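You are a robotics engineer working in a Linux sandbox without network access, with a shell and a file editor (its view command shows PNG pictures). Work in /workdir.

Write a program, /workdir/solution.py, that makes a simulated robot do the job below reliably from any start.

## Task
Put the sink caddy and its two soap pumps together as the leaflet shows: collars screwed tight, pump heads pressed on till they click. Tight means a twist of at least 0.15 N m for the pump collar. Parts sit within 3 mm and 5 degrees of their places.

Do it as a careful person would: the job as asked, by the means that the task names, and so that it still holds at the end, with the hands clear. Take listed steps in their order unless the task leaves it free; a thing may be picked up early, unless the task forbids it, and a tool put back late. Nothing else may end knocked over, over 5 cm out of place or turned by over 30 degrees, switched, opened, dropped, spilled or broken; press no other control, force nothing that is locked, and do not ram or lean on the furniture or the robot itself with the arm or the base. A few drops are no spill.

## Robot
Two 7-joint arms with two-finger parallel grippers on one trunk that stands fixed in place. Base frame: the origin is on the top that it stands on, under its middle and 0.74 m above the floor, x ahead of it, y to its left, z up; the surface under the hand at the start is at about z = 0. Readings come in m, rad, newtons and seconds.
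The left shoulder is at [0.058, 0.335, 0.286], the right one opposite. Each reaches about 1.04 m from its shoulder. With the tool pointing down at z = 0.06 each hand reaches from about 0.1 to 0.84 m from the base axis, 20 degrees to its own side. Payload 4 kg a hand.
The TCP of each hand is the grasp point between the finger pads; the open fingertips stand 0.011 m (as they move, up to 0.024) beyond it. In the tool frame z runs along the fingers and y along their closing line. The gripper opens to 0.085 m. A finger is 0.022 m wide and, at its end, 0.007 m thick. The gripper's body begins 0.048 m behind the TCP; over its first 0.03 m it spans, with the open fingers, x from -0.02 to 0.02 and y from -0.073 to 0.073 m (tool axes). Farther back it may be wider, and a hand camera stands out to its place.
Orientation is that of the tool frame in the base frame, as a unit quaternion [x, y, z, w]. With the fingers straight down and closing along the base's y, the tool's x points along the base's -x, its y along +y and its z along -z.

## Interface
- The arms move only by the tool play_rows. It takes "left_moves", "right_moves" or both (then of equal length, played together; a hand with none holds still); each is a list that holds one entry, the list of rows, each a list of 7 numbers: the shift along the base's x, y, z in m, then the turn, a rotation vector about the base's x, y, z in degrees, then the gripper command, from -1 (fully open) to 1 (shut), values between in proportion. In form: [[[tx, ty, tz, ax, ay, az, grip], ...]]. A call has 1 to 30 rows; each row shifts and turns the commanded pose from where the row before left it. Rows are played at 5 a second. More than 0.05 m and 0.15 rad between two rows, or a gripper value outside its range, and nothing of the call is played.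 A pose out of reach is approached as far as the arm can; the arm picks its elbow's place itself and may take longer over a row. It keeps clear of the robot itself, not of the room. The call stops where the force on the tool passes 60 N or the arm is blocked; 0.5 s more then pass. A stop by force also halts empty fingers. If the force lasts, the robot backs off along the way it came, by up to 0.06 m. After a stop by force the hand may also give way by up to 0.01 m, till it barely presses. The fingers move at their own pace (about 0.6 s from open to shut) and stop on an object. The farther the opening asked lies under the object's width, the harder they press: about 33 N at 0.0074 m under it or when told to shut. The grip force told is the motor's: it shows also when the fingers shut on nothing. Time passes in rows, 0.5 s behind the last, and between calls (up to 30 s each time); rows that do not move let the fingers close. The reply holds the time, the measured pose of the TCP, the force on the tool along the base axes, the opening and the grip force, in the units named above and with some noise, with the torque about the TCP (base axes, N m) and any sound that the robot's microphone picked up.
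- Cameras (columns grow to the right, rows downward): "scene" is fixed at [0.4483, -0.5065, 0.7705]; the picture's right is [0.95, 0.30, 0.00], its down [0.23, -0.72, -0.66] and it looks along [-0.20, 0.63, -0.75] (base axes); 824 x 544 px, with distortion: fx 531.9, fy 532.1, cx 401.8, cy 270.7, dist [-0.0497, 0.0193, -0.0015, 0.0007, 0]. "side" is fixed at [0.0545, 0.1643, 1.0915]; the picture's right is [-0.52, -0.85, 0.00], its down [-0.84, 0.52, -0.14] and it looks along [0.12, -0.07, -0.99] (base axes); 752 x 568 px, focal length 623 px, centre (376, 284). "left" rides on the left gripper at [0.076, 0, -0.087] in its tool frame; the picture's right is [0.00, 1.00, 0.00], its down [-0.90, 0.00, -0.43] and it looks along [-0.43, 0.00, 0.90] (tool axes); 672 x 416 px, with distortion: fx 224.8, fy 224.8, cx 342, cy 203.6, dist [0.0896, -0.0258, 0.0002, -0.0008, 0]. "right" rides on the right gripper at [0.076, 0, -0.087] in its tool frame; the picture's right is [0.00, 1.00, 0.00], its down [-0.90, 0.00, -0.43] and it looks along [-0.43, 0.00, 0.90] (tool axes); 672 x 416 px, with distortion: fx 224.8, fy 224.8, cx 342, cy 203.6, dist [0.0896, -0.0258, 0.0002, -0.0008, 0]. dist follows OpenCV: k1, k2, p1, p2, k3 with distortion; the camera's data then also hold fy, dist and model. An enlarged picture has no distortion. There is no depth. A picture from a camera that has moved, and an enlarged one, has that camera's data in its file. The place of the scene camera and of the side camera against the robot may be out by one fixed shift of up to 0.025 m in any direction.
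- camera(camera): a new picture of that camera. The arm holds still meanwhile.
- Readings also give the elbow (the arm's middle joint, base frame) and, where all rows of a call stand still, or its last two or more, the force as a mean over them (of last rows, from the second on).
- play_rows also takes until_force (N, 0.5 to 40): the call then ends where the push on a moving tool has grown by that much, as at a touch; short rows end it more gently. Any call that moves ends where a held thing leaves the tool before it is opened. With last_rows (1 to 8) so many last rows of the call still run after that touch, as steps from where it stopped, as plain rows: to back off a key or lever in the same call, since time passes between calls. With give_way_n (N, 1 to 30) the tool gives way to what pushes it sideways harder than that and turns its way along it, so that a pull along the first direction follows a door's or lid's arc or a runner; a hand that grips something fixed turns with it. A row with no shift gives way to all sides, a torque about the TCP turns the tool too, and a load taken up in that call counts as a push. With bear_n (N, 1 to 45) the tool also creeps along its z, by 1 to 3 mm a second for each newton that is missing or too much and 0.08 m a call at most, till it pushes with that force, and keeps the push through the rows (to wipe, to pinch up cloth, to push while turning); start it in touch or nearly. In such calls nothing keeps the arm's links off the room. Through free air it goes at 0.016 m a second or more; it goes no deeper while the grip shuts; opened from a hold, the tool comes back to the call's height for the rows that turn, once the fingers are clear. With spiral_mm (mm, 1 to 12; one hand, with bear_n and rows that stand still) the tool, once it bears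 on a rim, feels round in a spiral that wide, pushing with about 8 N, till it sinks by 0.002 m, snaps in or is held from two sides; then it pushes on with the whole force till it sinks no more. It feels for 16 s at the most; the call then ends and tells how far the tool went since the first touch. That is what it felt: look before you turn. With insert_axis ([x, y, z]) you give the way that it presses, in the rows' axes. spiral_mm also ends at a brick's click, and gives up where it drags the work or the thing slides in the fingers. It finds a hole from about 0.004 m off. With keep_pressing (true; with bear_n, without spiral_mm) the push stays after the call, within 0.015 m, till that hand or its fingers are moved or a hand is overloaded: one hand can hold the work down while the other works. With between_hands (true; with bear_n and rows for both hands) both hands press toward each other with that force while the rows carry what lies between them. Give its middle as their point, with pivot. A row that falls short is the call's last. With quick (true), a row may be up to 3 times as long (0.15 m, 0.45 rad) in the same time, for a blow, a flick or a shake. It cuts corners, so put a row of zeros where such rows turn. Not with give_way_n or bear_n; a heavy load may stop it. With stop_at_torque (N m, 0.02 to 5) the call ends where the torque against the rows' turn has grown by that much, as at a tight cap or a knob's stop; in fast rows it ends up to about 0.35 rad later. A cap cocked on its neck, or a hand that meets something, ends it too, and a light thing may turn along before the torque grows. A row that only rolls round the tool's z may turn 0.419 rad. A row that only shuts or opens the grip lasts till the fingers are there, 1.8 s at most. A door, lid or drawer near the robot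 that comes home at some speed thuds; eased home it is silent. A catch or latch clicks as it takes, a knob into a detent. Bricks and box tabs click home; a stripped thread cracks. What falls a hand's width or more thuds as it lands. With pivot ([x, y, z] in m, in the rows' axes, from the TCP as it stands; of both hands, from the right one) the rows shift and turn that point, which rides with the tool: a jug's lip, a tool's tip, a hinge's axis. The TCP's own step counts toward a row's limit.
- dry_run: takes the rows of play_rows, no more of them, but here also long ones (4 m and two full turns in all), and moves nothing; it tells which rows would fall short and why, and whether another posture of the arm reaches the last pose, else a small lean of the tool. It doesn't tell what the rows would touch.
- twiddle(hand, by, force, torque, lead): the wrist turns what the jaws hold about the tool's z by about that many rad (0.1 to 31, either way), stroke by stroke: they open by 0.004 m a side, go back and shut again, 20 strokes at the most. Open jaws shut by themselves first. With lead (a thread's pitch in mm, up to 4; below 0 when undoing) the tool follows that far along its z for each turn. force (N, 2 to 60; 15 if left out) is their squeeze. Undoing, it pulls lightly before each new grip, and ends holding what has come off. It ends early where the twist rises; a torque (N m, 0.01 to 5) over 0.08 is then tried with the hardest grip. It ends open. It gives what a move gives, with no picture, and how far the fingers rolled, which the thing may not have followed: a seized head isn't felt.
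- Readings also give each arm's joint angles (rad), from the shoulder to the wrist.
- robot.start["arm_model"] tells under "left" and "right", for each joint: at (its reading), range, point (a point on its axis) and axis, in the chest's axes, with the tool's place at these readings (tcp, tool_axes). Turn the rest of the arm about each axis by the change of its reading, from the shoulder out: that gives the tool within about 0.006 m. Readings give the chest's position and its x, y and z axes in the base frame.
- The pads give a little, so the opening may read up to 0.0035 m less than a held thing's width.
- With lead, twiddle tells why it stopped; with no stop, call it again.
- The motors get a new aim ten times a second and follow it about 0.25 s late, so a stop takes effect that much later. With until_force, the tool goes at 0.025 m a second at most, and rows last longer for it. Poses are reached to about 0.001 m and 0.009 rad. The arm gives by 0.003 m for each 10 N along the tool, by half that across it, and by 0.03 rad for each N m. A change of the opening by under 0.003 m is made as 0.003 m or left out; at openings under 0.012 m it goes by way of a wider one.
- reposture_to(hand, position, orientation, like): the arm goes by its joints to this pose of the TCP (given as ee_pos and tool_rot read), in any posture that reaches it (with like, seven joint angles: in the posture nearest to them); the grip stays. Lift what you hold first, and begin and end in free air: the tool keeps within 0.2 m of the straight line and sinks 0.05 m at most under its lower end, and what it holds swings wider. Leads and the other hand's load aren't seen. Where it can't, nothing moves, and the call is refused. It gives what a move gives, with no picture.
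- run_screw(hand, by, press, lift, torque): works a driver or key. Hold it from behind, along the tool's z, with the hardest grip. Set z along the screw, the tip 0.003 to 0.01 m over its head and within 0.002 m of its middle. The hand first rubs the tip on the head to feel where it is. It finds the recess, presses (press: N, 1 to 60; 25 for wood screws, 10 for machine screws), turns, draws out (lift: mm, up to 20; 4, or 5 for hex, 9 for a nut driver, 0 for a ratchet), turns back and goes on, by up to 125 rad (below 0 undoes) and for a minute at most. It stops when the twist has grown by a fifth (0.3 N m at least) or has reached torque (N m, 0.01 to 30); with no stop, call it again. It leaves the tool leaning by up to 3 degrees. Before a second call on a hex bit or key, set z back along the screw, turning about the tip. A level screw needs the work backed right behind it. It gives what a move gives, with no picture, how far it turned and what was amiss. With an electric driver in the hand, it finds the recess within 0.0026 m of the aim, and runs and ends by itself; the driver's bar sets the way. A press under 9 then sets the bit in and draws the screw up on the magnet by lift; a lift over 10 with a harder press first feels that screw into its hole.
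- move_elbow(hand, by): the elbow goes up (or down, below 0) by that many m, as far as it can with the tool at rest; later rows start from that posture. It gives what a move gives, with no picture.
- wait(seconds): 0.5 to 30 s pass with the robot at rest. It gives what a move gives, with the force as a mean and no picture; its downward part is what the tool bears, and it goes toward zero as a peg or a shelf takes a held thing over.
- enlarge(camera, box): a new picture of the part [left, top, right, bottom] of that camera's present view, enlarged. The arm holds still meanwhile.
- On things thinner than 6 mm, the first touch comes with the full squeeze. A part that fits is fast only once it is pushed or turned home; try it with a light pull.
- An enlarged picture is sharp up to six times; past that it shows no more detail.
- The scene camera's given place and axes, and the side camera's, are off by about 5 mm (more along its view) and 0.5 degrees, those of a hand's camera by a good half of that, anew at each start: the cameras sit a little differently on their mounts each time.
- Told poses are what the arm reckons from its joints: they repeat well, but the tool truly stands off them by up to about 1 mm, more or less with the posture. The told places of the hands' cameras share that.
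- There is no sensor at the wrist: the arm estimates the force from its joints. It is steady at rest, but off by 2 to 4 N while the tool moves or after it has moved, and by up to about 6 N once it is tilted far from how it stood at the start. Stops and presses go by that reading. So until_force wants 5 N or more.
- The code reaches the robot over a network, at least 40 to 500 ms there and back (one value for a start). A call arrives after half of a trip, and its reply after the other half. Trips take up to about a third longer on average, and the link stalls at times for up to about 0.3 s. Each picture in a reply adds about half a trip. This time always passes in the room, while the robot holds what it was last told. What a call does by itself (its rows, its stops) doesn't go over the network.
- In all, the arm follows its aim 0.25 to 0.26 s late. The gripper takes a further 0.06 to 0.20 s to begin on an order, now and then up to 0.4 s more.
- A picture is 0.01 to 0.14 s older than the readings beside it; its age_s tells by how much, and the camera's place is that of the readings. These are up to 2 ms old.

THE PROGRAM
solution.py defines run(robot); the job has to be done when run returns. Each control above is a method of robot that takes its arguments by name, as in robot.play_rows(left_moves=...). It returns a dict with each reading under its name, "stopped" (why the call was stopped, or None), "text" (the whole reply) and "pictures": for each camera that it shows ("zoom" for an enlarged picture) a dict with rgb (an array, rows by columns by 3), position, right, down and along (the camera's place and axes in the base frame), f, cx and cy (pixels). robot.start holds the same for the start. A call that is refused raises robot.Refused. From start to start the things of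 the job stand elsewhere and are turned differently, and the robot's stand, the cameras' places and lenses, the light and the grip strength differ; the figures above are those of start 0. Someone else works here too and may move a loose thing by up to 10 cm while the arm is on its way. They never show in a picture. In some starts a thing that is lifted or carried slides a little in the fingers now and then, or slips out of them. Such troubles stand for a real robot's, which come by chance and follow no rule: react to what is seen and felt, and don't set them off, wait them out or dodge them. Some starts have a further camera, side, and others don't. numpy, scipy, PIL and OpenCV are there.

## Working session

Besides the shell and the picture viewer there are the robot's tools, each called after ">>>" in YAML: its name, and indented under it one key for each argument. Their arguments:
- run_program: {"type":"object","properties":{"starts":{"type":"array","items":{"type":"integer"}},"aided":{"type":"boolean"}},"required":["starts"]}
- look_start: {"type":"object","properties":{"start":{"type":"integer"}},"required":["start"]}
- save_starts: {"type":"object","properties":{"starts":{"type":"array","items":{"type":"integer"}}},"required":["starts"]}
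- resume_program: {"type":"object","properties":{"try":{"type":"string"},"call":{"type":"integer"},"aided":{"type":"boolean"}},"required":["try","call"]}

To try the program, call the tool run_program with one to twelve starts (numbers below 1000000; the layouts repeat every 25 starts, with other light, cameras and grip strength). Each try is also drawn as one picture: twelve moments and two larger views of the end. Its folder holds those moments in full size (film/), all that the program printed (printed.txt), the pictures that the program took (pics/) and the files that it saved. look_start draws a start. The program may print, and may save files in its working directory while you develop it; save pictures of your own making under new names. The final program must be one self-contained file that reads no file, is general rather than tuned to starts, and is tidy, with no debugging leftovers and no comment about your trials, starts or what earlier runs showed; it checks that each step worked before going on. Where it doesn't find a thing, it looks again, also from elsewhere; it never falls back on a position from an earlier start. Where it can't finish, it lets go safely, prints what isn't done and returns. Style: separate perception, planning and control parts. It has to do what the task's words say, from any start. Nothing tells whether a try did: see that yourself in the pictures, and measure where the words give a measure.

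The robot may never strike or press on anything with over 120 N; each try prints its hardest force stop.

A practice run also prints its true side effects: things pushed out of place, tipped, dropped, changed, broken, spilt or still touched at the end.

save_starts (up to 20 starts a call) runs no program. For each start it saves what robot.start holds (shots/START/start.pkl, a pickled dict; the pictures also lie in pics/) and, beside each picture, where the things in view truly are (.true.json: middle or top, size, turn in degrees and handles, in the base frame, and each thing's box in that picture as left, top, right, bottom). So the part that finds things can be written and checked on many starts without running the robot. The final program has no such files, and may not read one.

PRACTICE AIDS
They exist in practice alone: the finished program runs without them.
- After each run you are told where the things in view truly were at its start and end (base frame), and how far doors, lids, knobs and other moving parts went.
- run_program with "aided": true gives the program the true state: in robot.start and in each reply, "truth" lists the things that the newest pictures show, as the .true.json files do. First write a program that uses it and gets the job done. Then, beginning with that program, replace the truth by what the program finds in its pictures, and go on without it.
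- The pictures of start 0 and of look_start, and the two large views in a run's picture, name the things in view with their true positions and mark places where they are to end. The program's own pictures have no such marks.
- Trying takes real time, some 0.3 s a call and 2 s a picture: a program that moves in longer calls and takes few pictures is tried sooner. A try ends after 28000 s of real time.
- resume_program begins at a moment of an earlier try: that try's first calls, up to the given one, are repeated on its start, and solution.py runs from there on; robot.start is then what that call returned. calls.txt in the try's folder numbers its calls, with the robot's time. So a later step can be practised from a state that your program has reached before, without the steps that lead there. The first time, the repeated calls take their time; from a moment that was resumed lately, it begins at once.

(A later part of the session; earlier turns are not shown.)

```bash
cd /workdir; dmesg 2>/dev/null | tail -n 12 | cut -c1-220; free -m; cat src/62_leaflet.py
```

```text
               total        used        free      shared  buff/cache   available
Mem:            3984         397        2846          13        1000        3587
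Swap:              0           0           0


# ======================================================================================
# Planning: the leaflet and where to build it
# ======================================================================================

SCREWING_OPENING = 0.05


def kit():
    """All that belongs to the job, the larger things first; where any of it is, is not known yet."""
    stand = Part(STAND)
    riders = [Part(shape, carrier=stand) for shape, _ in STAND_SEATS]
    for rider, (_, seat) in zip(riders, STAND_SEATS):
        rider.pose = seat
    loose = (AMBER_BOTTLE, GREEN_BOTTLE, BRUSH, CUP, HEAD, HEAD, COLLAR, COLLAR, SPRING, SPRING)
    return [Part(CADDY), stand, *riders, *map(Part, loose)]


class Step:
    """A part that goes `depth` down into or over the top of its `guide`, an earlier step's part, `along` the
    guide's length. Once let go, or screwed down, it `sinks` some more."""

    def __init__(self, shape, guide=None, depth=0.0, along=0.0, sinks=0.0):
        self.shape, self.guide, self.depth, self.along, self.sinks = shape, guide, depth, along, sinks
        self.part, self.done = None, False

    @property
    def below(self):
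        """The steps that this one stands on, from the caddy up."""
        return [*self.guide.below, self.guide] if self.guide else []

    @property
    def name(self):
        bottle = [step.shape.name for step in self.below if step.along]
        return " for the ".join([self.shape.name, *bottle])

    @property
    def seat(self):
        """The pose at which the part is let go. The spouts point to the caddy's front."""
        guide, yaw = self.guide.part, self.below[0].part.pose.yaw
        if self.shape is HEAD:
            yaw += wrap(self.below[1].part.pose.yaw - yaw, math.pi / 2) / 2 - math.pi / 2
        return upright(guide.pose.apply([self.along, 0, guide.shape.height]) - UP * self.depth, yaw)

    @property
    def berth(self):
        return Berth(self.shape, self.seat, self.depth + 0.008)

    @property
    def carrier(self):
        return self.below[1].part if self.shape is COLLAR else self.guide.part

    @property
    def home(self):
        """The pose at which the part ends."""
        return self.seat.raised(-self.sinks)

    def holds(self, part):
        """Whether a part sits in the seat, though it may still have to be screwed or pressed down."""
        offset = part.middle - self.home.apply(self.shape.middle)
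        proud = 0.016 if self.shape in (COLLAR, HEAD) else 0.004
        return math.hypot(*offset[:2]) < 0.006 and offset[2] < proud and part.pose.lean < 0.3

    @property
    def is_home(self):
        askew = self.shape is HEAD and abs(wrap(self.part.pose.yaw - self.home.yaw)) > math.radians(2.5)
        return self.part.middle[2] - self.home.apply(self.shape.middle)[2] < 0.004 and not askew


def leaflet(caddy):
    """The steps in the leaflet's order: amber on the left, green on the right, seen from the front."""
    base = Step(CADDY)
    base.part = caddy
    bottles = [Step(AMBER_BOTTLE, base, 0.028, along=-POCKET), Step(GREEN_BOTTLE, base, 0.028, along=POCKET)]
    barrels = [Step(BARREL, bottle, 0.094) for bottle in bottles]
    springs = [Step(SPRING, barrel, 0.011, sinks=0.032) for barrel in barrels]
    plungers = [Step(PLUNGER, barrel, 0.017) for barrel in barrels]
    collars = [Step(COLLAR, plunger, 0.053, sinks=0.01) for plunger in plungers]
    heads = [Step(HEAD, plunger, 0.014) for plunger in plungers]
    cup = Step(CUP, base, 0.014, sinks=0.014)
    return [*bottles, *barrels, *springs, *plungers, *collars, *heads, cup, Step(BRUSH, cup, 0.046)]


class Site:
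    """Judges places for the caddy by how well the arms could do every step there."""

    GOOD = 3.0

    def __init__(self, planner):
        self.planner, self.arms, self.world = planner, planner.arms, planner.world
        self.caddy, = self.world.of_shape(CADDY)

    def rehearsal(self, pose, bystanders):
        """Each step for a caddy at this pose, with a planner for a world in which the steps before it are done."""
        caddy = Part(CADDY, pose)
        planner = Planner(World(self.world.shoulders, self.world.room, [caddy, *bystanders]), self.arms)
        planner.aside = self.planner.aside
        for step in leaflet(caddy):
            yield step, planner
            step.part = Part(step.shape, step.home)
            planner.world.parts.append(step.part)

    @staticmethod
    def screwing_cost(planner, arm, pose):
        """The cost of turning a collar that may stand a little nearer or farther than at this pose."""
        outward = unit((pose.p - arm.kinematics.shoulder) * [1, 1, 0])
        collars = [Part(COLLAR, pose.shifted(0.01 * (side * outward - UP))) for side in (-1, 1)]
        return max(planner.stroke(arm, collar, SCREWING_OPENING)[0].cost for collar in collars)

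    def cost(self, pose):
        """The cost of the most awkward step, with a share of that of all steps."""
        costs = [0.0]
        for step, planner in self.rehearsal(pose, self.world.of_shape(STAND)):
            if step.along:
                costs.append(min(self.screwing_cost(planner, arm, pose @ Pose((step.along, 0, 0.109))) for arm in self.arms))
            if max(costs) == np.inf:
                break
            costs.append(np.inf)
            for pitch in PITCHES[:5]:
                holds = [grasp(step.shape, step.shape.holds[0], pitch, side).inverse()
                         for side in (0, math.pi)[:1 + (step.shape is HEAD)]]
                if costs[-1] > 0.8 + 1.2 * abs(pitch):
                    puts = [dock for arm in self.arms for hold in holds
                            for dock in planner.puts(arm, hold, step.shape.width, step.berth)]
                    costs[-1] = min([costs[-1], *(dock.cost for dock in puts)])
        return max(costs) + 0.2 * np.mean(costs)

    def clearances(self):
        """Moves (part, pick, berth) for loose parts that no hand could take any more once it is their turn."""
        bystanders = [part for part in self.world.parts if part is not self.caddy]
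        for step, planner in self.rehearsal(self.caddy.pose, bystanders):
            for part in self.world.of_shape(step.shape):
                if not part.carrier and self.caddy.distance(part.middle) < 0.3 and not planner.picks(part):
                    pick, stop = planner.detour(part, step.berth, self.planner.picks(part))
                    if pick:
                        yield part, pick, stop

    def as_it_stands(self):
        """The cost of building where the caddy is, and its pose with the better of its long sides as the front."""
        return min(((self.cost(pose), pose) for pose in (self.caddy.pose, self.caddy.pose.spun(math.pi))), key=lambda x: x[0])

    def open_places(self):
        """Free poses for the caddy, the more promising first: roomy, well within reach and the table, and not far away."""
        room = self.world.room
        below = self.world.distance(room.ground + UP * 0.015, (self.caddy,)) * grown(room.hull, -3)
        above = np.minimum(room.distance(room.ground + UP * 0.21), self.world.robot_distance(room.ground + UP * 0.25))
        reach = np.min([np.abs(np.linalg.norm((room.ground - s)[..., :2], axis=-1) - 0.42) for s in self.world.shoulders], 0)
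        inland = ndimage.distance_transform_edt(room.table, room.CELL)
        ease = ramp(above, 0.06, 0.16) * ramp(reach, 0.22, 0.12) * ramp(inland, -0.1, 0.16)
        spots = room.ground[::2, ::2][below[::2, ::2] > 0.05]
        places = []
        for yaw in np.arange(12) * math.pi / 12:
            clearance = room.at(below, spots[:, None] + upright(0 * UP, yaw).apply(CADDY.corners)).min(1)
            merit = (room.at(ease, spots + POCKET * heading(yaw)) * room.at(ease, spots - POCKET * heading(yaw))
                     + 12 * np.minimum(clearance, 0.045) - 0.4 * np.linalg.norm(spots - self.caddy.pose.p, axis=1))
            places.append(np.c_[spots, np.full(len(spots), yaw), merit][clearance > 0.015])
        places = np.concatenate(places)
        while len(places):
            best = places[places[:, 4].argmax()]
            yield upright(best[:3], best[3])
            places = places[np.linalg.norm(places[:, :3] - best[:3], axis=1) + 0.1 * np.abs(wrap(places[:, 3] - best[3], math.pi)) > 0.05]

    def elsewhere(self, limit):
        """A pick and a free berth for the caddy that costs less than the limit, or (None, None)."""
        picks = self.planner.picks(self.caddy)
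        best = (None, None)
        for pose in itertools.islice(self.open_places(), 20 * bool(picks)):
            berth = Berth(CADDY, pose)
            pick, _ = self.planner.best_pick(self.caddy, berth, picks)
            cost = min(self.cost(pose.spun(a)) for a in (0, math.pi)) if pick else np.inf
            if cost < limit:
                best, limit = (pick, berth), cost
            if limit < self.GOOD:
                break
        return best
```

```bash
cd /workdir; cat src/70_control.py
```

```text
# ======================================================================================
# Control: one arm
# ======================================================================================

class OutOfReach(Trouble):
    """The arm did not get to where it was sent."""


class Slipped(Trouble):
    """The held part left the fingers."""


class Arm:
    """Drives one arm and keeps track of its readings and of what it holds."""

    FELL_SHORT = "it fell short of its aim"

    def __init__(self, robot, side):
        self.robot, self.side = robot, side
        self.kinematics = Kinematics(robot.start, side)
        self.held = self.in_hand = self.span = None
        self.squeeze, self.sounds, self.swaying = -1.0, "", False
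        self.read(robot.start)

    def read(self, reply):
        reading = {key[len(self.side) + 1:]: value for key, value in reply.items() if key.startswith(self.side)}
        self.pose = Pose(reading["ee_pos"], Rotation.from_quat(reading["tool_rot"]).as_matrix())
        self.joints, self.opening = np.array(reading["joint angles"]), reading["gripper_width"]
        self.sounds += "".join(line for line in reply["text"].splitlines() if line.startswith("heard"))
        if self.held and self.opening < self.span - 0.005:
            name = self.let_go().shape.name
            raise Slipped(f"the {name} slipped out of the {self.side} hand")
        return reply

    @property
    def carried(self):
        """The pose of the held part."""
        return self.pose @ self.in_hand

    @property
    def load(self):
        """The corners of the held part in the tool frame."""
        return self.in_hand.apply(self.held.shape.corners) if self.held else None

    def let_go(self):
        """Notes that the part is no longer held, and where it was last."""
        part, self.held = self.held, None
        part.pose = self.carried
        return part

    def rows_through(self, poses, step):
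        rows, last = [], self.pose
        for pose in poses:
            shift, spin = last.step_to(pose)
            count = max(1, math.ceil(max(np.linalg.norm(shift) / step, np.linalg.norm(spin) / min(0.14, 8 * step))))
            rows += [[*(shift / count).tolist(), *np.degrees(spin / count).tolist(), self.squeeze]] * count
            last = pose
        return rows

    def play(self, rows, **options):
        """Plays rows and tells why they did not get to their end, if they did not."""
        for first in range(0, len(rows), 30):
            batch, aim = rows[first:first + 30], self.pose
            for row in batch:
                aim = Pose(aim.p + row[:3], Rotation.from_rotvec(row[3:6], degrees=True).as_matrix() @ aim.R)
            self.swaying = np.abs(np.array(batch)[-2:, :6]).max() > 1e-6
            reply = self.read(self.robot.play_rows(**{self.side + "_moves": [batch]}, **options))
            shift, spin = self.pose.step_to(aim)
            if reply["stopped"] or np.linalg.norm(shift) > 0.006 or np.linalg.norm(spin) > 0.05:
                return reply["stopped"] or self.FELL_SHORT
        return None

    def move(self, *poses, step=0.03):
        """Straight moves through free air."""
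        stopped = self.play(self.rows_through(poses, step))
        if stopped == self.FELL_SHORT and math.dist(self.pose.p, poses[-1].p) < 0.02:
            stopped = self.play(self.rows_through(poses[-1:], step))
        if stopped:
            raise OutOfReach(f"the {self.side} arm was stopped: {stopped}")

    def settle(self, goal):
        """A straight move that is then put right, to end exactly at the goal."""
        for _ in range(3):
            shift, spin = self.pose.step_to(goal)
            if np.linalg.norm(shift) > 0.0003 or np.linalg.norm(spin) > 0.004:
                self.move(goal, goal, goal, step=0.02)

    def steady(self):
        """Lets the arm come to rest; a move's last reading is taken a little before that."""
        if self.swaying:
            self.rest(0.5)

    def follow(self, corners, goal):
        """Follows a path that is straight in the joints between its corners.

        Rows lead only the tool, so a stretch on which the elbow would stray is gone by the joints."""
        ends = [a + (b - a) * (k + 1) / count for a, b in zip(corners, corners[1:])
                for count in [1 + int(abs(b[0] - a[0]) / 1.3)] for k in range(count)]
        for end in ends:
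            path = np.linspace(self.joints, end, 40)
            p, R, _, _ = self.kinematics.forward(path)
            last = goal if end is ends[-1] else Pose(p[-1], R[-1])
            if self.kinematics.drift(path) < 0.35 or not self.reposture(last, end):
                spin = Rotation.from_matrix(R[1:] @ R[:-1].transpose(0, 2, 1)).magnitude()
                effort = np.r_[0, np.cumsum(np.maximum(np.linalg.norm(np.diff(p, axis=0), axis=1) / 0.04, spin / 0.13))]
                shares = np.interp(np.linspace(0, effort[-1], math.ceil(effort[-1]) + 2)[1:], effort, np.linspace(0, 1, 40))
                p, R, _, _ = self.kinematics.forward(path[0] + shares[:, None] * (end - path[0]))
                self.move(*(Pose(*pose) for pose in zip(p[:-1], R[:-1])), last, step=0.048)

    def reposture(self, goal, joints):
        """Goes to a pose by the joints; tells whether the robot took that on."""
        try:
            reply = self.robot.reposture_to(hand=self.side, position=goal.p.tolist(), like=joints.tolist(),
                                            orientation=Rotation.from_matrix(goal.R).as_quat().tolist())
        except self.robot.Refused:
            return False
        self.swaying = True
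        if self.read(reply)["stopped"] or np.linalg.norm(self.pose.p - goal.p) > 0.012:
            raise OutOfReach(f"the {self.side} arm was stopped on its way: {reply['stopped']}")
        return True

    def feel(self, *poses, force=6.0, step=0.0025):
        """Moves until the tool touches something; tells whether it did."""
        return self.play(self.rows_through(poses, step), until_force=force) is not None

    def wiggle_in(self):
        """Bears down on a rim and feels round for the way in."""
        self.play([[0, 0, 0, 0, 0, 0, self.squeeze]] * 2, bear_n=8, spiral_mm=3, insert_axis=[0, 0, -1])

    def roll(self, angle):
        """Turns the hand about its own axis."""
        count = 1 + int(abs(angle) / 0.4)
        stopped = self.play([[0, 0, 0, *np.degrees(self.pose.R[:, 2] * angle / count).tolist(), self.squeeze]] * count)
        if stopped:
            raise OutOfReach(f"the {self.side} hand could not turn: {stopped}")

    def twist(self, angle, torque, lead):
        """Turns what is between the fingers and ends open. Gives how far they rolled and why they stopped."""
        reply = self.read(self.robot.twiddle(hand=self.side, by=angle, force=15, torque=torque, lead=lead))
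        self.squeeze = self.command_for(self.opening)
        return reply["fingers rolled"], reply["stopped"]

    @staticmethod
    def command_for(opening):
        return float(np.clip(1 - 2 * opening / WIDEST_OPENING, -1, 1))

    def set_opening(self, opening):
        if self.squeeze != self.command_for(opening):
            self.squeeze = self.command_for(opening)
            self.play([[0, 0, 0, 0, 0, 0, self.squeeze]])

    def rest(self, seconds):
        self.swaying = False
        self.read(self.robot.wait(seconds=seconds))
```

View /workdir/runs/026_start77/film.png

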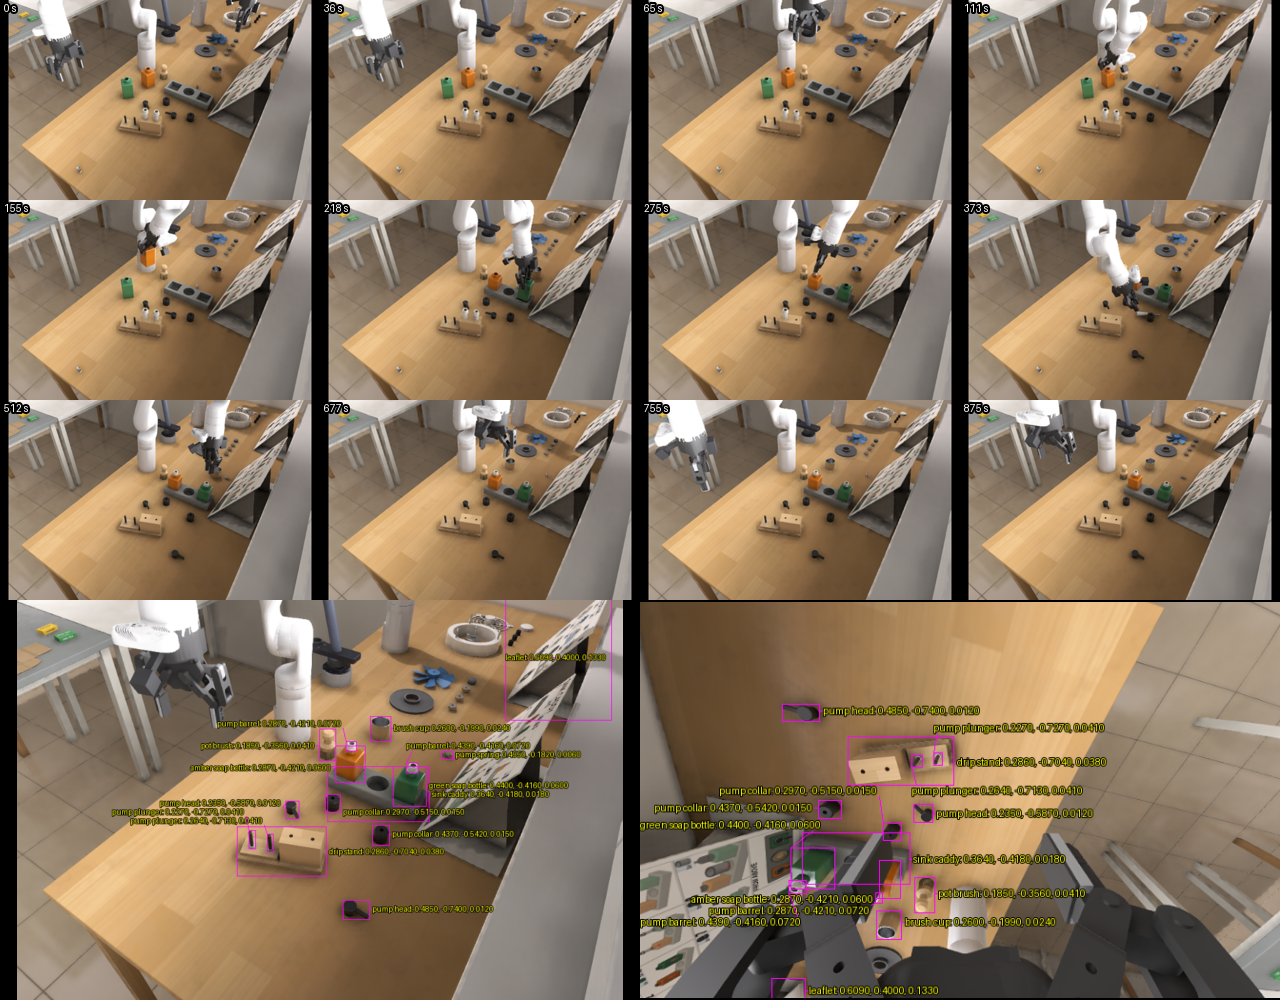

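```bash
cd /workdir; cat src/40_pictures.py src/30_world.py
```

```text
# ======================================================================================
# Perception: pictures and the map of the room
# ======================================================================================

class Picture:
    """A picture with its camera, and a mask of the pixels that the robot itself hides."""

    def __init__(self, data):
        self.rgb = data["rgb"]
        self.size = np.array(self.rgb.shape[1::-1])
        axes = Rotation.from_matrix(np.array([data["right"], data["down"], data["along"]]).T).as_matrix()
        self.camera = Pose(data["position"], axes)
        self.focal = np.array([data["f"], data.get("fy", data["f"])])
        self.centre = np.array([data["cx"], data["cy"]]) - 0.5
        self.distortion = np.array(data.get("dist", [0.0] * 5))
        self.hidden = np.zeros(self.rgb.shape[:2], bool)

    def project(self, points, camera=None):
        """Pixel of each point; far outside the picture for points that the lens cannot see."""
        camera = camera or self.camera
        local = (points - camera.p) @ camera.R
        depth = np.maximum(local[..., 2], 1e-3)
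        x, y = local[..., 0] / depth, local[..., 1] / depth
        if not self.distortion.any():
            return np.where((local[..., 2] > 1e-3)[..., None], np.stack([x, y], -1) * self.focal + self.centre, -1e4)
        r2 = np.minimum(x * x + y * y, 4.0)
        k1, k2, p1, p2, k3 = self.distortion
        radial = 1 + r2 * (k1 + r2 * (k2 + r2 * k3))
        bent = np.stack([x * radial + 2 * p1 * x * y + p2 * (r2 + 2 * x * x),
                         y * radial + 2 * p2 * x * y + p1 * (r2 + 2 * y * y)], -1)
        return np.where((r2 < 3.2)[..., None], bent * self.focal + self.centre, -1e4)

    def on_plane(self, pixels, height=0.0):
        """Where the rays through these pixels meet a level plane."""
        lens = np.array([[self.focal[0], 0, self.centre[0]], [0, self.focal[1], self.centre[1]], [0, 0, 1]])
        flat = cv2.undistortPoints(np.array(pixels, float).reshape(-1, 1, 2), lens, self.distortion)[:, 0]
        rays = np.c_[flat, np.ones(len(flat))] @ self.camera.R.T
        return self.camera.p + rays * ((height - self.camera.p[2]) / np.minimum(rays[:, 2], -0.02))[:, None]

    def pixels_per_metre(self, points):
        return self.focal[0] / np.maximum((points - self.camera.p) @ self.camera.R[:, 2], 0.02)

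    def inside(self, pixels, border=1):
        return np.all((pixels >= border) & (pixels <= self.size - 1 - border), -1)

    def lookup(self, image, pixels):
        """The image's value at each pixel, and zero outside it."""
        x, y = np.moveaxis(np.clip(np.rint(pixels), 0, self.size - 1).astype(int), -1, 0)
        inside = self.inside(pixels, 0)
        return np.where(inside if image.ndim == 2 else inside[..., None], image[y, x], image.dtype.type(0))

    def covered_by(self, solids):
        """The pixels that these convex solids, each given by its corners, cover."""
        mask = np.zeros(self.rgb.shape[:2], np.uint8)
        for corners in solids:
            pixels = self.project(corners)
            pixels = pixels[pixels[:, 0] > -9e3]
            if len(pixels) > 2:
                cv2.fillConvexPoly(mask, cv2.convexHull(np.rint(pixels).astype(np.int32)), 1)
        return mask.astype(bool)

    def silhouette(self, shape, pose, colours=None):
        """The pixels that a shape covers, or its pieces of some colours."""
        return self.covered_by([pose.apply(hull) for hull, colour in zip(shape.hulls, shape.colours)
                                if colour in (colours or shape.colours)])

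    def smooth(self):
        return cv2.GaussianBlur(self.rgb.astype(np.float32), (0, 0), 0.8)

    def colours(self, blur=0.8):
        """Log brightness, red against blue, and green against both."""
        red, green, blue = np.moveaxis(np.log(cv2.GaussianBlur(self.rgb.astype(np.float32), (0, 0), blur) + 4), -1, 0)
        return np.dstack([(red + green + blue) / 3, red - blue, green - (red + blue) / 2])


def disc(radius):
    return cv2.getStructuringElement(cv2.MORPH_ELLIPSE, (2 * radius + 1,) * 2)


def grown(mask, radius):
    """The mask widened by so many pixels, or narrowed for a radius under 0."""
    return (cv2.dilate if radius > 0 else cv2.erode)(mask.astype(np.uint8), disc(abs(radius))).astype(bool)


def large_patches(mask, least):
    _, labels, stats, _ = cv2.connectedComponentsWithStats(mask.astype(np.uint8), connectivity=4)
    return mask & (stats[:, cv2.CC_STAT_AREA] >= least)[labels]


def ramp(value, low, high):
    """Goes from 0 at `low` to 1 at `high`."""
    return np.clip((value - low) / (high - low), 0, 1)


class Scan:
    """A wide picture sorted into the table's warm colour, the smooth and bare part of that, and the parts' colours.

    `usual` is the table's tone for this camera; where it is not given, the table has to fill much of the picture.
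    """

    def __init__(self, picture, usual=None):
        self.picture = picture
        colours = picture.colours()
        brightness, warmth, greenness = np.moveaxis(colours, -1, 0)
        slopes = [cv2.Sobel(picture.colours(1.0), -1, k, 1 - k, scale=1 / 8) for k in (0, 1)]
        smooth = np.linalg.norm(np.dstack(slopes), axis=-1) * np.exp(np.minimum(brightness - 4.4, 0)) < 0.035
        tone, untinted = warmth + 0.2 * (brightness - 4.7), np.abs(greenness - 0.07) < 0.09
        counts, bins = np.histogram(tone[smooth & untinted & ~picture.hidden], np.arange(0.44, 1.0, 0.02))
        counts = ndimage.gaussian_filter1d(counts.astype(float), 1.5)
        peaks = (counts == ndimage.maximum_filter1d(counts, 7)) & (counts >= 0.3 * counts.max())
        self.usual = usual or bins[:-1][peaks][-1] + 0.01
        glaring = (picture.smooth[..., 0] > 244) & (warmth > 0.12) & (tone < self.usual + 0.22)
        wooden = ((np.abs(tone - self.usual - 0.03) < 0.19) & untinted | glaring) & ~picture.hidden
        self.table = large_patches(grown(grown(wooden, -1), 1), 500)
        self.bare = self.table & grown(grown(large_patches(self.table & smooth, 300), 2), -2)
        lighter, warmer, _ = np.moveaxis(colours - self.table_around(colours), -1, 0)
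        neutral = ramp(np.abs(warmth - 0.05), 0.35, 0.15) * ramp(np.abs(greenness), 0.12, 0.06)
        self.shades = {
            "amber": ramp(warmer, 0.12, 0.35),
            "green": ramp(greenness, 0.15, 0.25) * ramp(warmth, 0.7, 0.4),
            "grey": neutral,
            "white": neutral * ramp(lighter, -0.5, -0.2),
            "black": ramp(lighter, -0.15, -0.5) * ramp(warmer, 0.15, -0.05) * ramp(np.abs(greenness), 0.16, 0.1),
            "steel": ramp(warmer, -0.04, -0.16) * ramp(warmth, -0.4, -0.2) * ramp(greenness, 0.16, 0.1) * ramp(lighter, -1, -0.6),
            "mirror": np.maximum(neutral, 0.6 * ~self.bare * ramp(np.abs(warmer), 0.6, 0.4)),
            "wood": grown(grown(~smooth, 5), -4) * ramp(np.abs(warmer), 0.45, 0.3) * ramp(lighter, -1.1, -0.7)}

    def table_around(self, colours):
        """The colour of the bare table nearest to each pixel."""
        weighted = cv2.resize(np.dstack([colours, np.ones(self.bare.shape)]) * self.bare[..., None], None,
                              fx=0.25, fy=0.25, interpolation=cv2.INTER_AREA)
        spread = sum(cv2.GaussianBlur(weighted, (0, 0), reach) / reach ** 3 for reach in (2, 6, 18))
        return cv2.resize(spread[..., :3] / (spread[..., 3:] + 1e-12), self.picture.size)

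    def share(self, shade, points):
        """The mean of a map over the last axis of these points, leaving out those that cannot be seen."""
        pixels = self.picture.project(points)
        seen = self.picture.lookup(~self.picture.hidden, pixels)
        return np.sum(self.picture.lookup(shade, pixels) * seen, -1) / np.maximum(seen.sum(-1), 0.6 * seen.shape[-1])


class Room:
    """The table's extent, the wall behind it and a height map of the things that are no parts."""

    CELL = 0.01
    ORIGIN = np.array([-0.7, -1.25, 0.0])
    LEVELS = np.arange(0.01, 0.28, 0.02)

    def __init__(self):
        self.ground = self.ORIGIN + np.moveaxis(np.mgrid[:170, :250, :1], 0, -1)[:, :, 0] * self.CELL
        self.votes = np.zeros((2, *self.ground.shape[:2]))
        self.views, self.excused = [], []
        self.table = self.bare = self.hull = np.zeros(self.ground.shape[:2], bool)
        self.wall = (heading(0), 0.7)
        self.heights = self.field = None

    def add(self, scan, exact=True):
        """Takes in which pixels of a wide picture show the bare table."""
        picture, bare = scan.picture, scan.table
        if exact:
            self.views.append((picture, bare))
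        pixels = picture.project(self.ground)
        self.votes += [picture.lookup(bare, pixels), picture.lookup(~bare & ~picture.hidden, pixels)]
        self.outline_table()

    def outline_table(self):
        """The table is the straight strip that best fits the largest patch of its colour; the wall is on its far side."""
        seen = grown(grown(self.votes[0] > 0.5 * self.votes[1], -2), 2)
        labels, count = ndimage.label(grown(seen, 3))
        if not count:
            return
        seen &= labels == 1 + np.argmax(np.bincount(labels.ravel())[1:])
        near = grown(seen, 8) & (self.votes.sum(0) > 0)
        strips = []
        for angle in np.radians(np.arange(-80, 80, 0.5)):
            rows = np.rint(self.ground[near] @ heading(angle) / self.CELL).astype(int)
            sums = np.r_[0, np.cumsum(np.bincount(rows - rows.min(), np.where(seen[near], 1, -0.4)))]
            last = np.argmax(sums - np.minimum.accumulate(sums))
            first = np.argmin(sums[:last + 1])
            strips.append((sums[last] - sums[first], angle, (first + rows.min() - 1) * self.CELL))
        _, angle, rear = max(strips)
        across, along = self.ground @ heading(angle), self.ground @ heading(angle + math.pi / 2)
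        self.bare = seen & (across > rear)
        self.wall = (heading(angle), across[self.bare].max())
        self.table = (across > rear) & (across <= self.wall[1]) & (np.clip(along, along[self.bare].min(), along[self.bare].max()) == along)
        outline = cv2.convexHull(np.argwhere(self.bare)[:, ::-1].astype(np.int32))
        self.hull = cv2.fillConvexPoly(np.zeros(seen.shape, np.uint8), outline, 1).astype(bool)

    def at(self, cells, points):
        """The value of a map under each point."""
        index = np.rint((points[..., :2] - self.ORIGIN[:2]) / self.CELL).astype(int)
        index = np.clip(index, 0, np.array(cells.shape[:2]) - 1)
        return cells[index[..., 0], index[..., 1]]

    def off_table(self, points):
        """How far each point is from standing over the table."""
        return self.at(ndimage.distance_transform_edt(~self.hull, self.CELL), points)

    def carve(self, parts):
        """Whatever hides the table in every view, and has never been taken for a part, is an obstacle."""
        self.excused += [(part.pose.apply(solid.corners())[:, None] + 0.004 * BALL).reshape(-1, 3)
                         for part in parts for solid in part.shape.solids]
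        inland = grown(self.hull, -3) | self.table & (self.ground @ self.wall[0] > self.wall[1] - 0.3)
        columns, surely_bare = self.ground[inland], self.hull & (self.votes[0] > self.votes[1])
        standing = np.ones(len(columns), bool)
        heights = np.zeros(len(columns))
        masks = [(picture, bare, ~grown(bare | picture.hidden | picture.covered_by(self.excused), 3))
                 for picture, bare in self.views]
        for level in self.LEVELS:
            points = columns[standing] + UP * level
            clear, foreign = np.zeros((2, len(points)), bool)
            for picture, bare, strange in masks:
                pixels, eye = picture.project(points), picture.camera.p
                behind = eye + (points - eye) * eye[2] / max(eye[2] - level, 0.001)
                clear |= picture.lookup(bare, pixels) & self.at(surely_bare, behind)
                foreign |= picture.lookup(strange, pixels)
            standing[standing] = ~clear & (foreign | (level > 0.04))
            heights[standing] = level + 0.01
        self.heights = np.zeros(self.table.shape)
        self.heights[inland] = heights
        shaded = np.min([part.distance(self.ground + UP * 0.01) for part in parts], 0) < 0.03
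        self.heights[shaded & (ndimage.maximum_filter(self.heights, 9) < 0.13)] = 0
        solid = self.heights[..., None] > np.arange(0.005, 0.4, self.CELL)
        self.field = ndimage.distance_transform_edt(~solid, self.CELL).astype(np.float32) - self.CELL / 2

    def distance(self, points):
        """Distance to the wall or a mapped obstacle; until the map is made, anything low may be one."""
        to_wall = self.wall[1] - points @ self.wall[0]
        if self.field is None:
            return np.minimum(to_wall, points[..., 2] - self.LEVELS[-1])
        index = np.moveaxis((points - self.ORIGIN) / self.CELL - [0, 0, 0.5], -1, 0)
        return np.minimum(to_wall, ndimage.map_coordinates(self.field, index, order=1, mode="nearest"))


# ======================================================================================
# What is known of the room
# ======================================================================================

class Part:
    """One thing, on the table or in its `carrier`. While it is not `known`, `pose` is where it last was."""

    def __init__(self, shape, pose=None, carrier=None):
        self.shape, self.carrier = shape, carrier
        self.pose, self.known, self.leaning = pose or Pose(), pose is not None, False

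    @property
    def middle(self):
        return self.pose.apply(self.shape.middle)

    @property
    def top(self):
        return self.pose.apply(UP * self.shape.height)

    @property
    def corners(self):
        return self.pose.apply(self.shape.corners)

    @property
    def carriers(self):
        """What it sits in, what that sits in, and so on down to the table."""
        return [self.carrier, *self.carrier.carriers] if self.carrier else []

    @property
    def exposed(self):
        """Its corners that stand out of its carriers."""
        corners = self.corners
        for carrier in self.carriers:
            corners = corners[carrier.distance(corners) > -0.001]
        return corners

    def distance(self, points):
        return self.shape.distance((points - self.pose.p) @ self.pose.R)


class World:
    """The parts, the robot's fixed body and a map of whatever else stands around."""

    def __init__(self, shoulders, room, parts=()):
        self.shoulders, self.room, self.parts = shoulders, room, list(parts)

    def of_shape(self, shape):
        return [part for part in self.parts if part.shape is shape]

    @property
    def placed(self):
        return [part for part in self.parts if part.known]

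    def family(self, part):
        """A part and all that it carries."""
        return [part, *(rider for rider in self.parts if part in rider.carriers)]

    def move(self, part, pose):
        """Notes that a part, with all that it carries, is at this pose."""
        change = pose @ part.pose.inverse()
        for member in self.family(part):
            member.pose, member.known = pose if member is part else change @ member.pose, True

    def settle(self, part, pose, carrier=None, leaning=False):
        """Notes that a part has come to rest: on the table, in a carrier, or `leaning` on something."""
        part.carrier, part.leaning = carrier, leaning
        self.move(part, pose)

    def lose(self, part):
        for member in self.family(part):
            member.known = False

    def detach(self, part):
        """Notes that a part has left its carrier for an unknown place."""
        part.carrier = None
        self.lose(part)

    def with_riders(self, part):
        """The shape of a part together with all that it carries."""
        members = [(member.shape, part.pose.inverse() @ member.pose) for member in self.family(part)]
        return Group(members, repeats=1) if len(members) > 1 else part.shape

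    def robot_distance(self, points):
        distances = [TRUNK.distance(points), rod_distance(points, *MAST[:2]) - MAST[2]]
        for shoulder in self.shoulders:
            distances.append(rod_distance(points, shoulder * [1, 1, 0], shoulder) - LINK_RADIUS)
            distances.append(np.linalg.norm(points - shoulder, axis=-1) - 0.075)
        return np.minimum.reduce(distances)

    def part_distance(self, points, ignore=(), within=0.1):
        """Distance to the nearest part; exact where it is under `within`."""
        nearest = np.full(points.shape[:-1], within)
        low = np.flatnonzero(points[..., 2] < 0.2 + within)
        flat, near_table = nearest.reshape(-1), points.reshape(-1, 3)[low]
        for part in self.placed:
            if part in ignore:
                continue
            offset = near_table - part.middle
            close = np.einsum("ij,ij->i", offset, offset) < (part.shape.extent + within) ** 2
            flat[low[close]] = np.minimum(flat[low[close]], part.distance(near_table[close]))
        return nearest

    def distance(self, points, ignore=()):
        """Distance to the nearest obstacle other than the table, less a margin for what is known roughly."""
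        return np.minimum.reduce([self.part_distance(points, ignore), self.robot_distance(points) - 0.006,
                                  self.room.distance(points) - 0.004])
```

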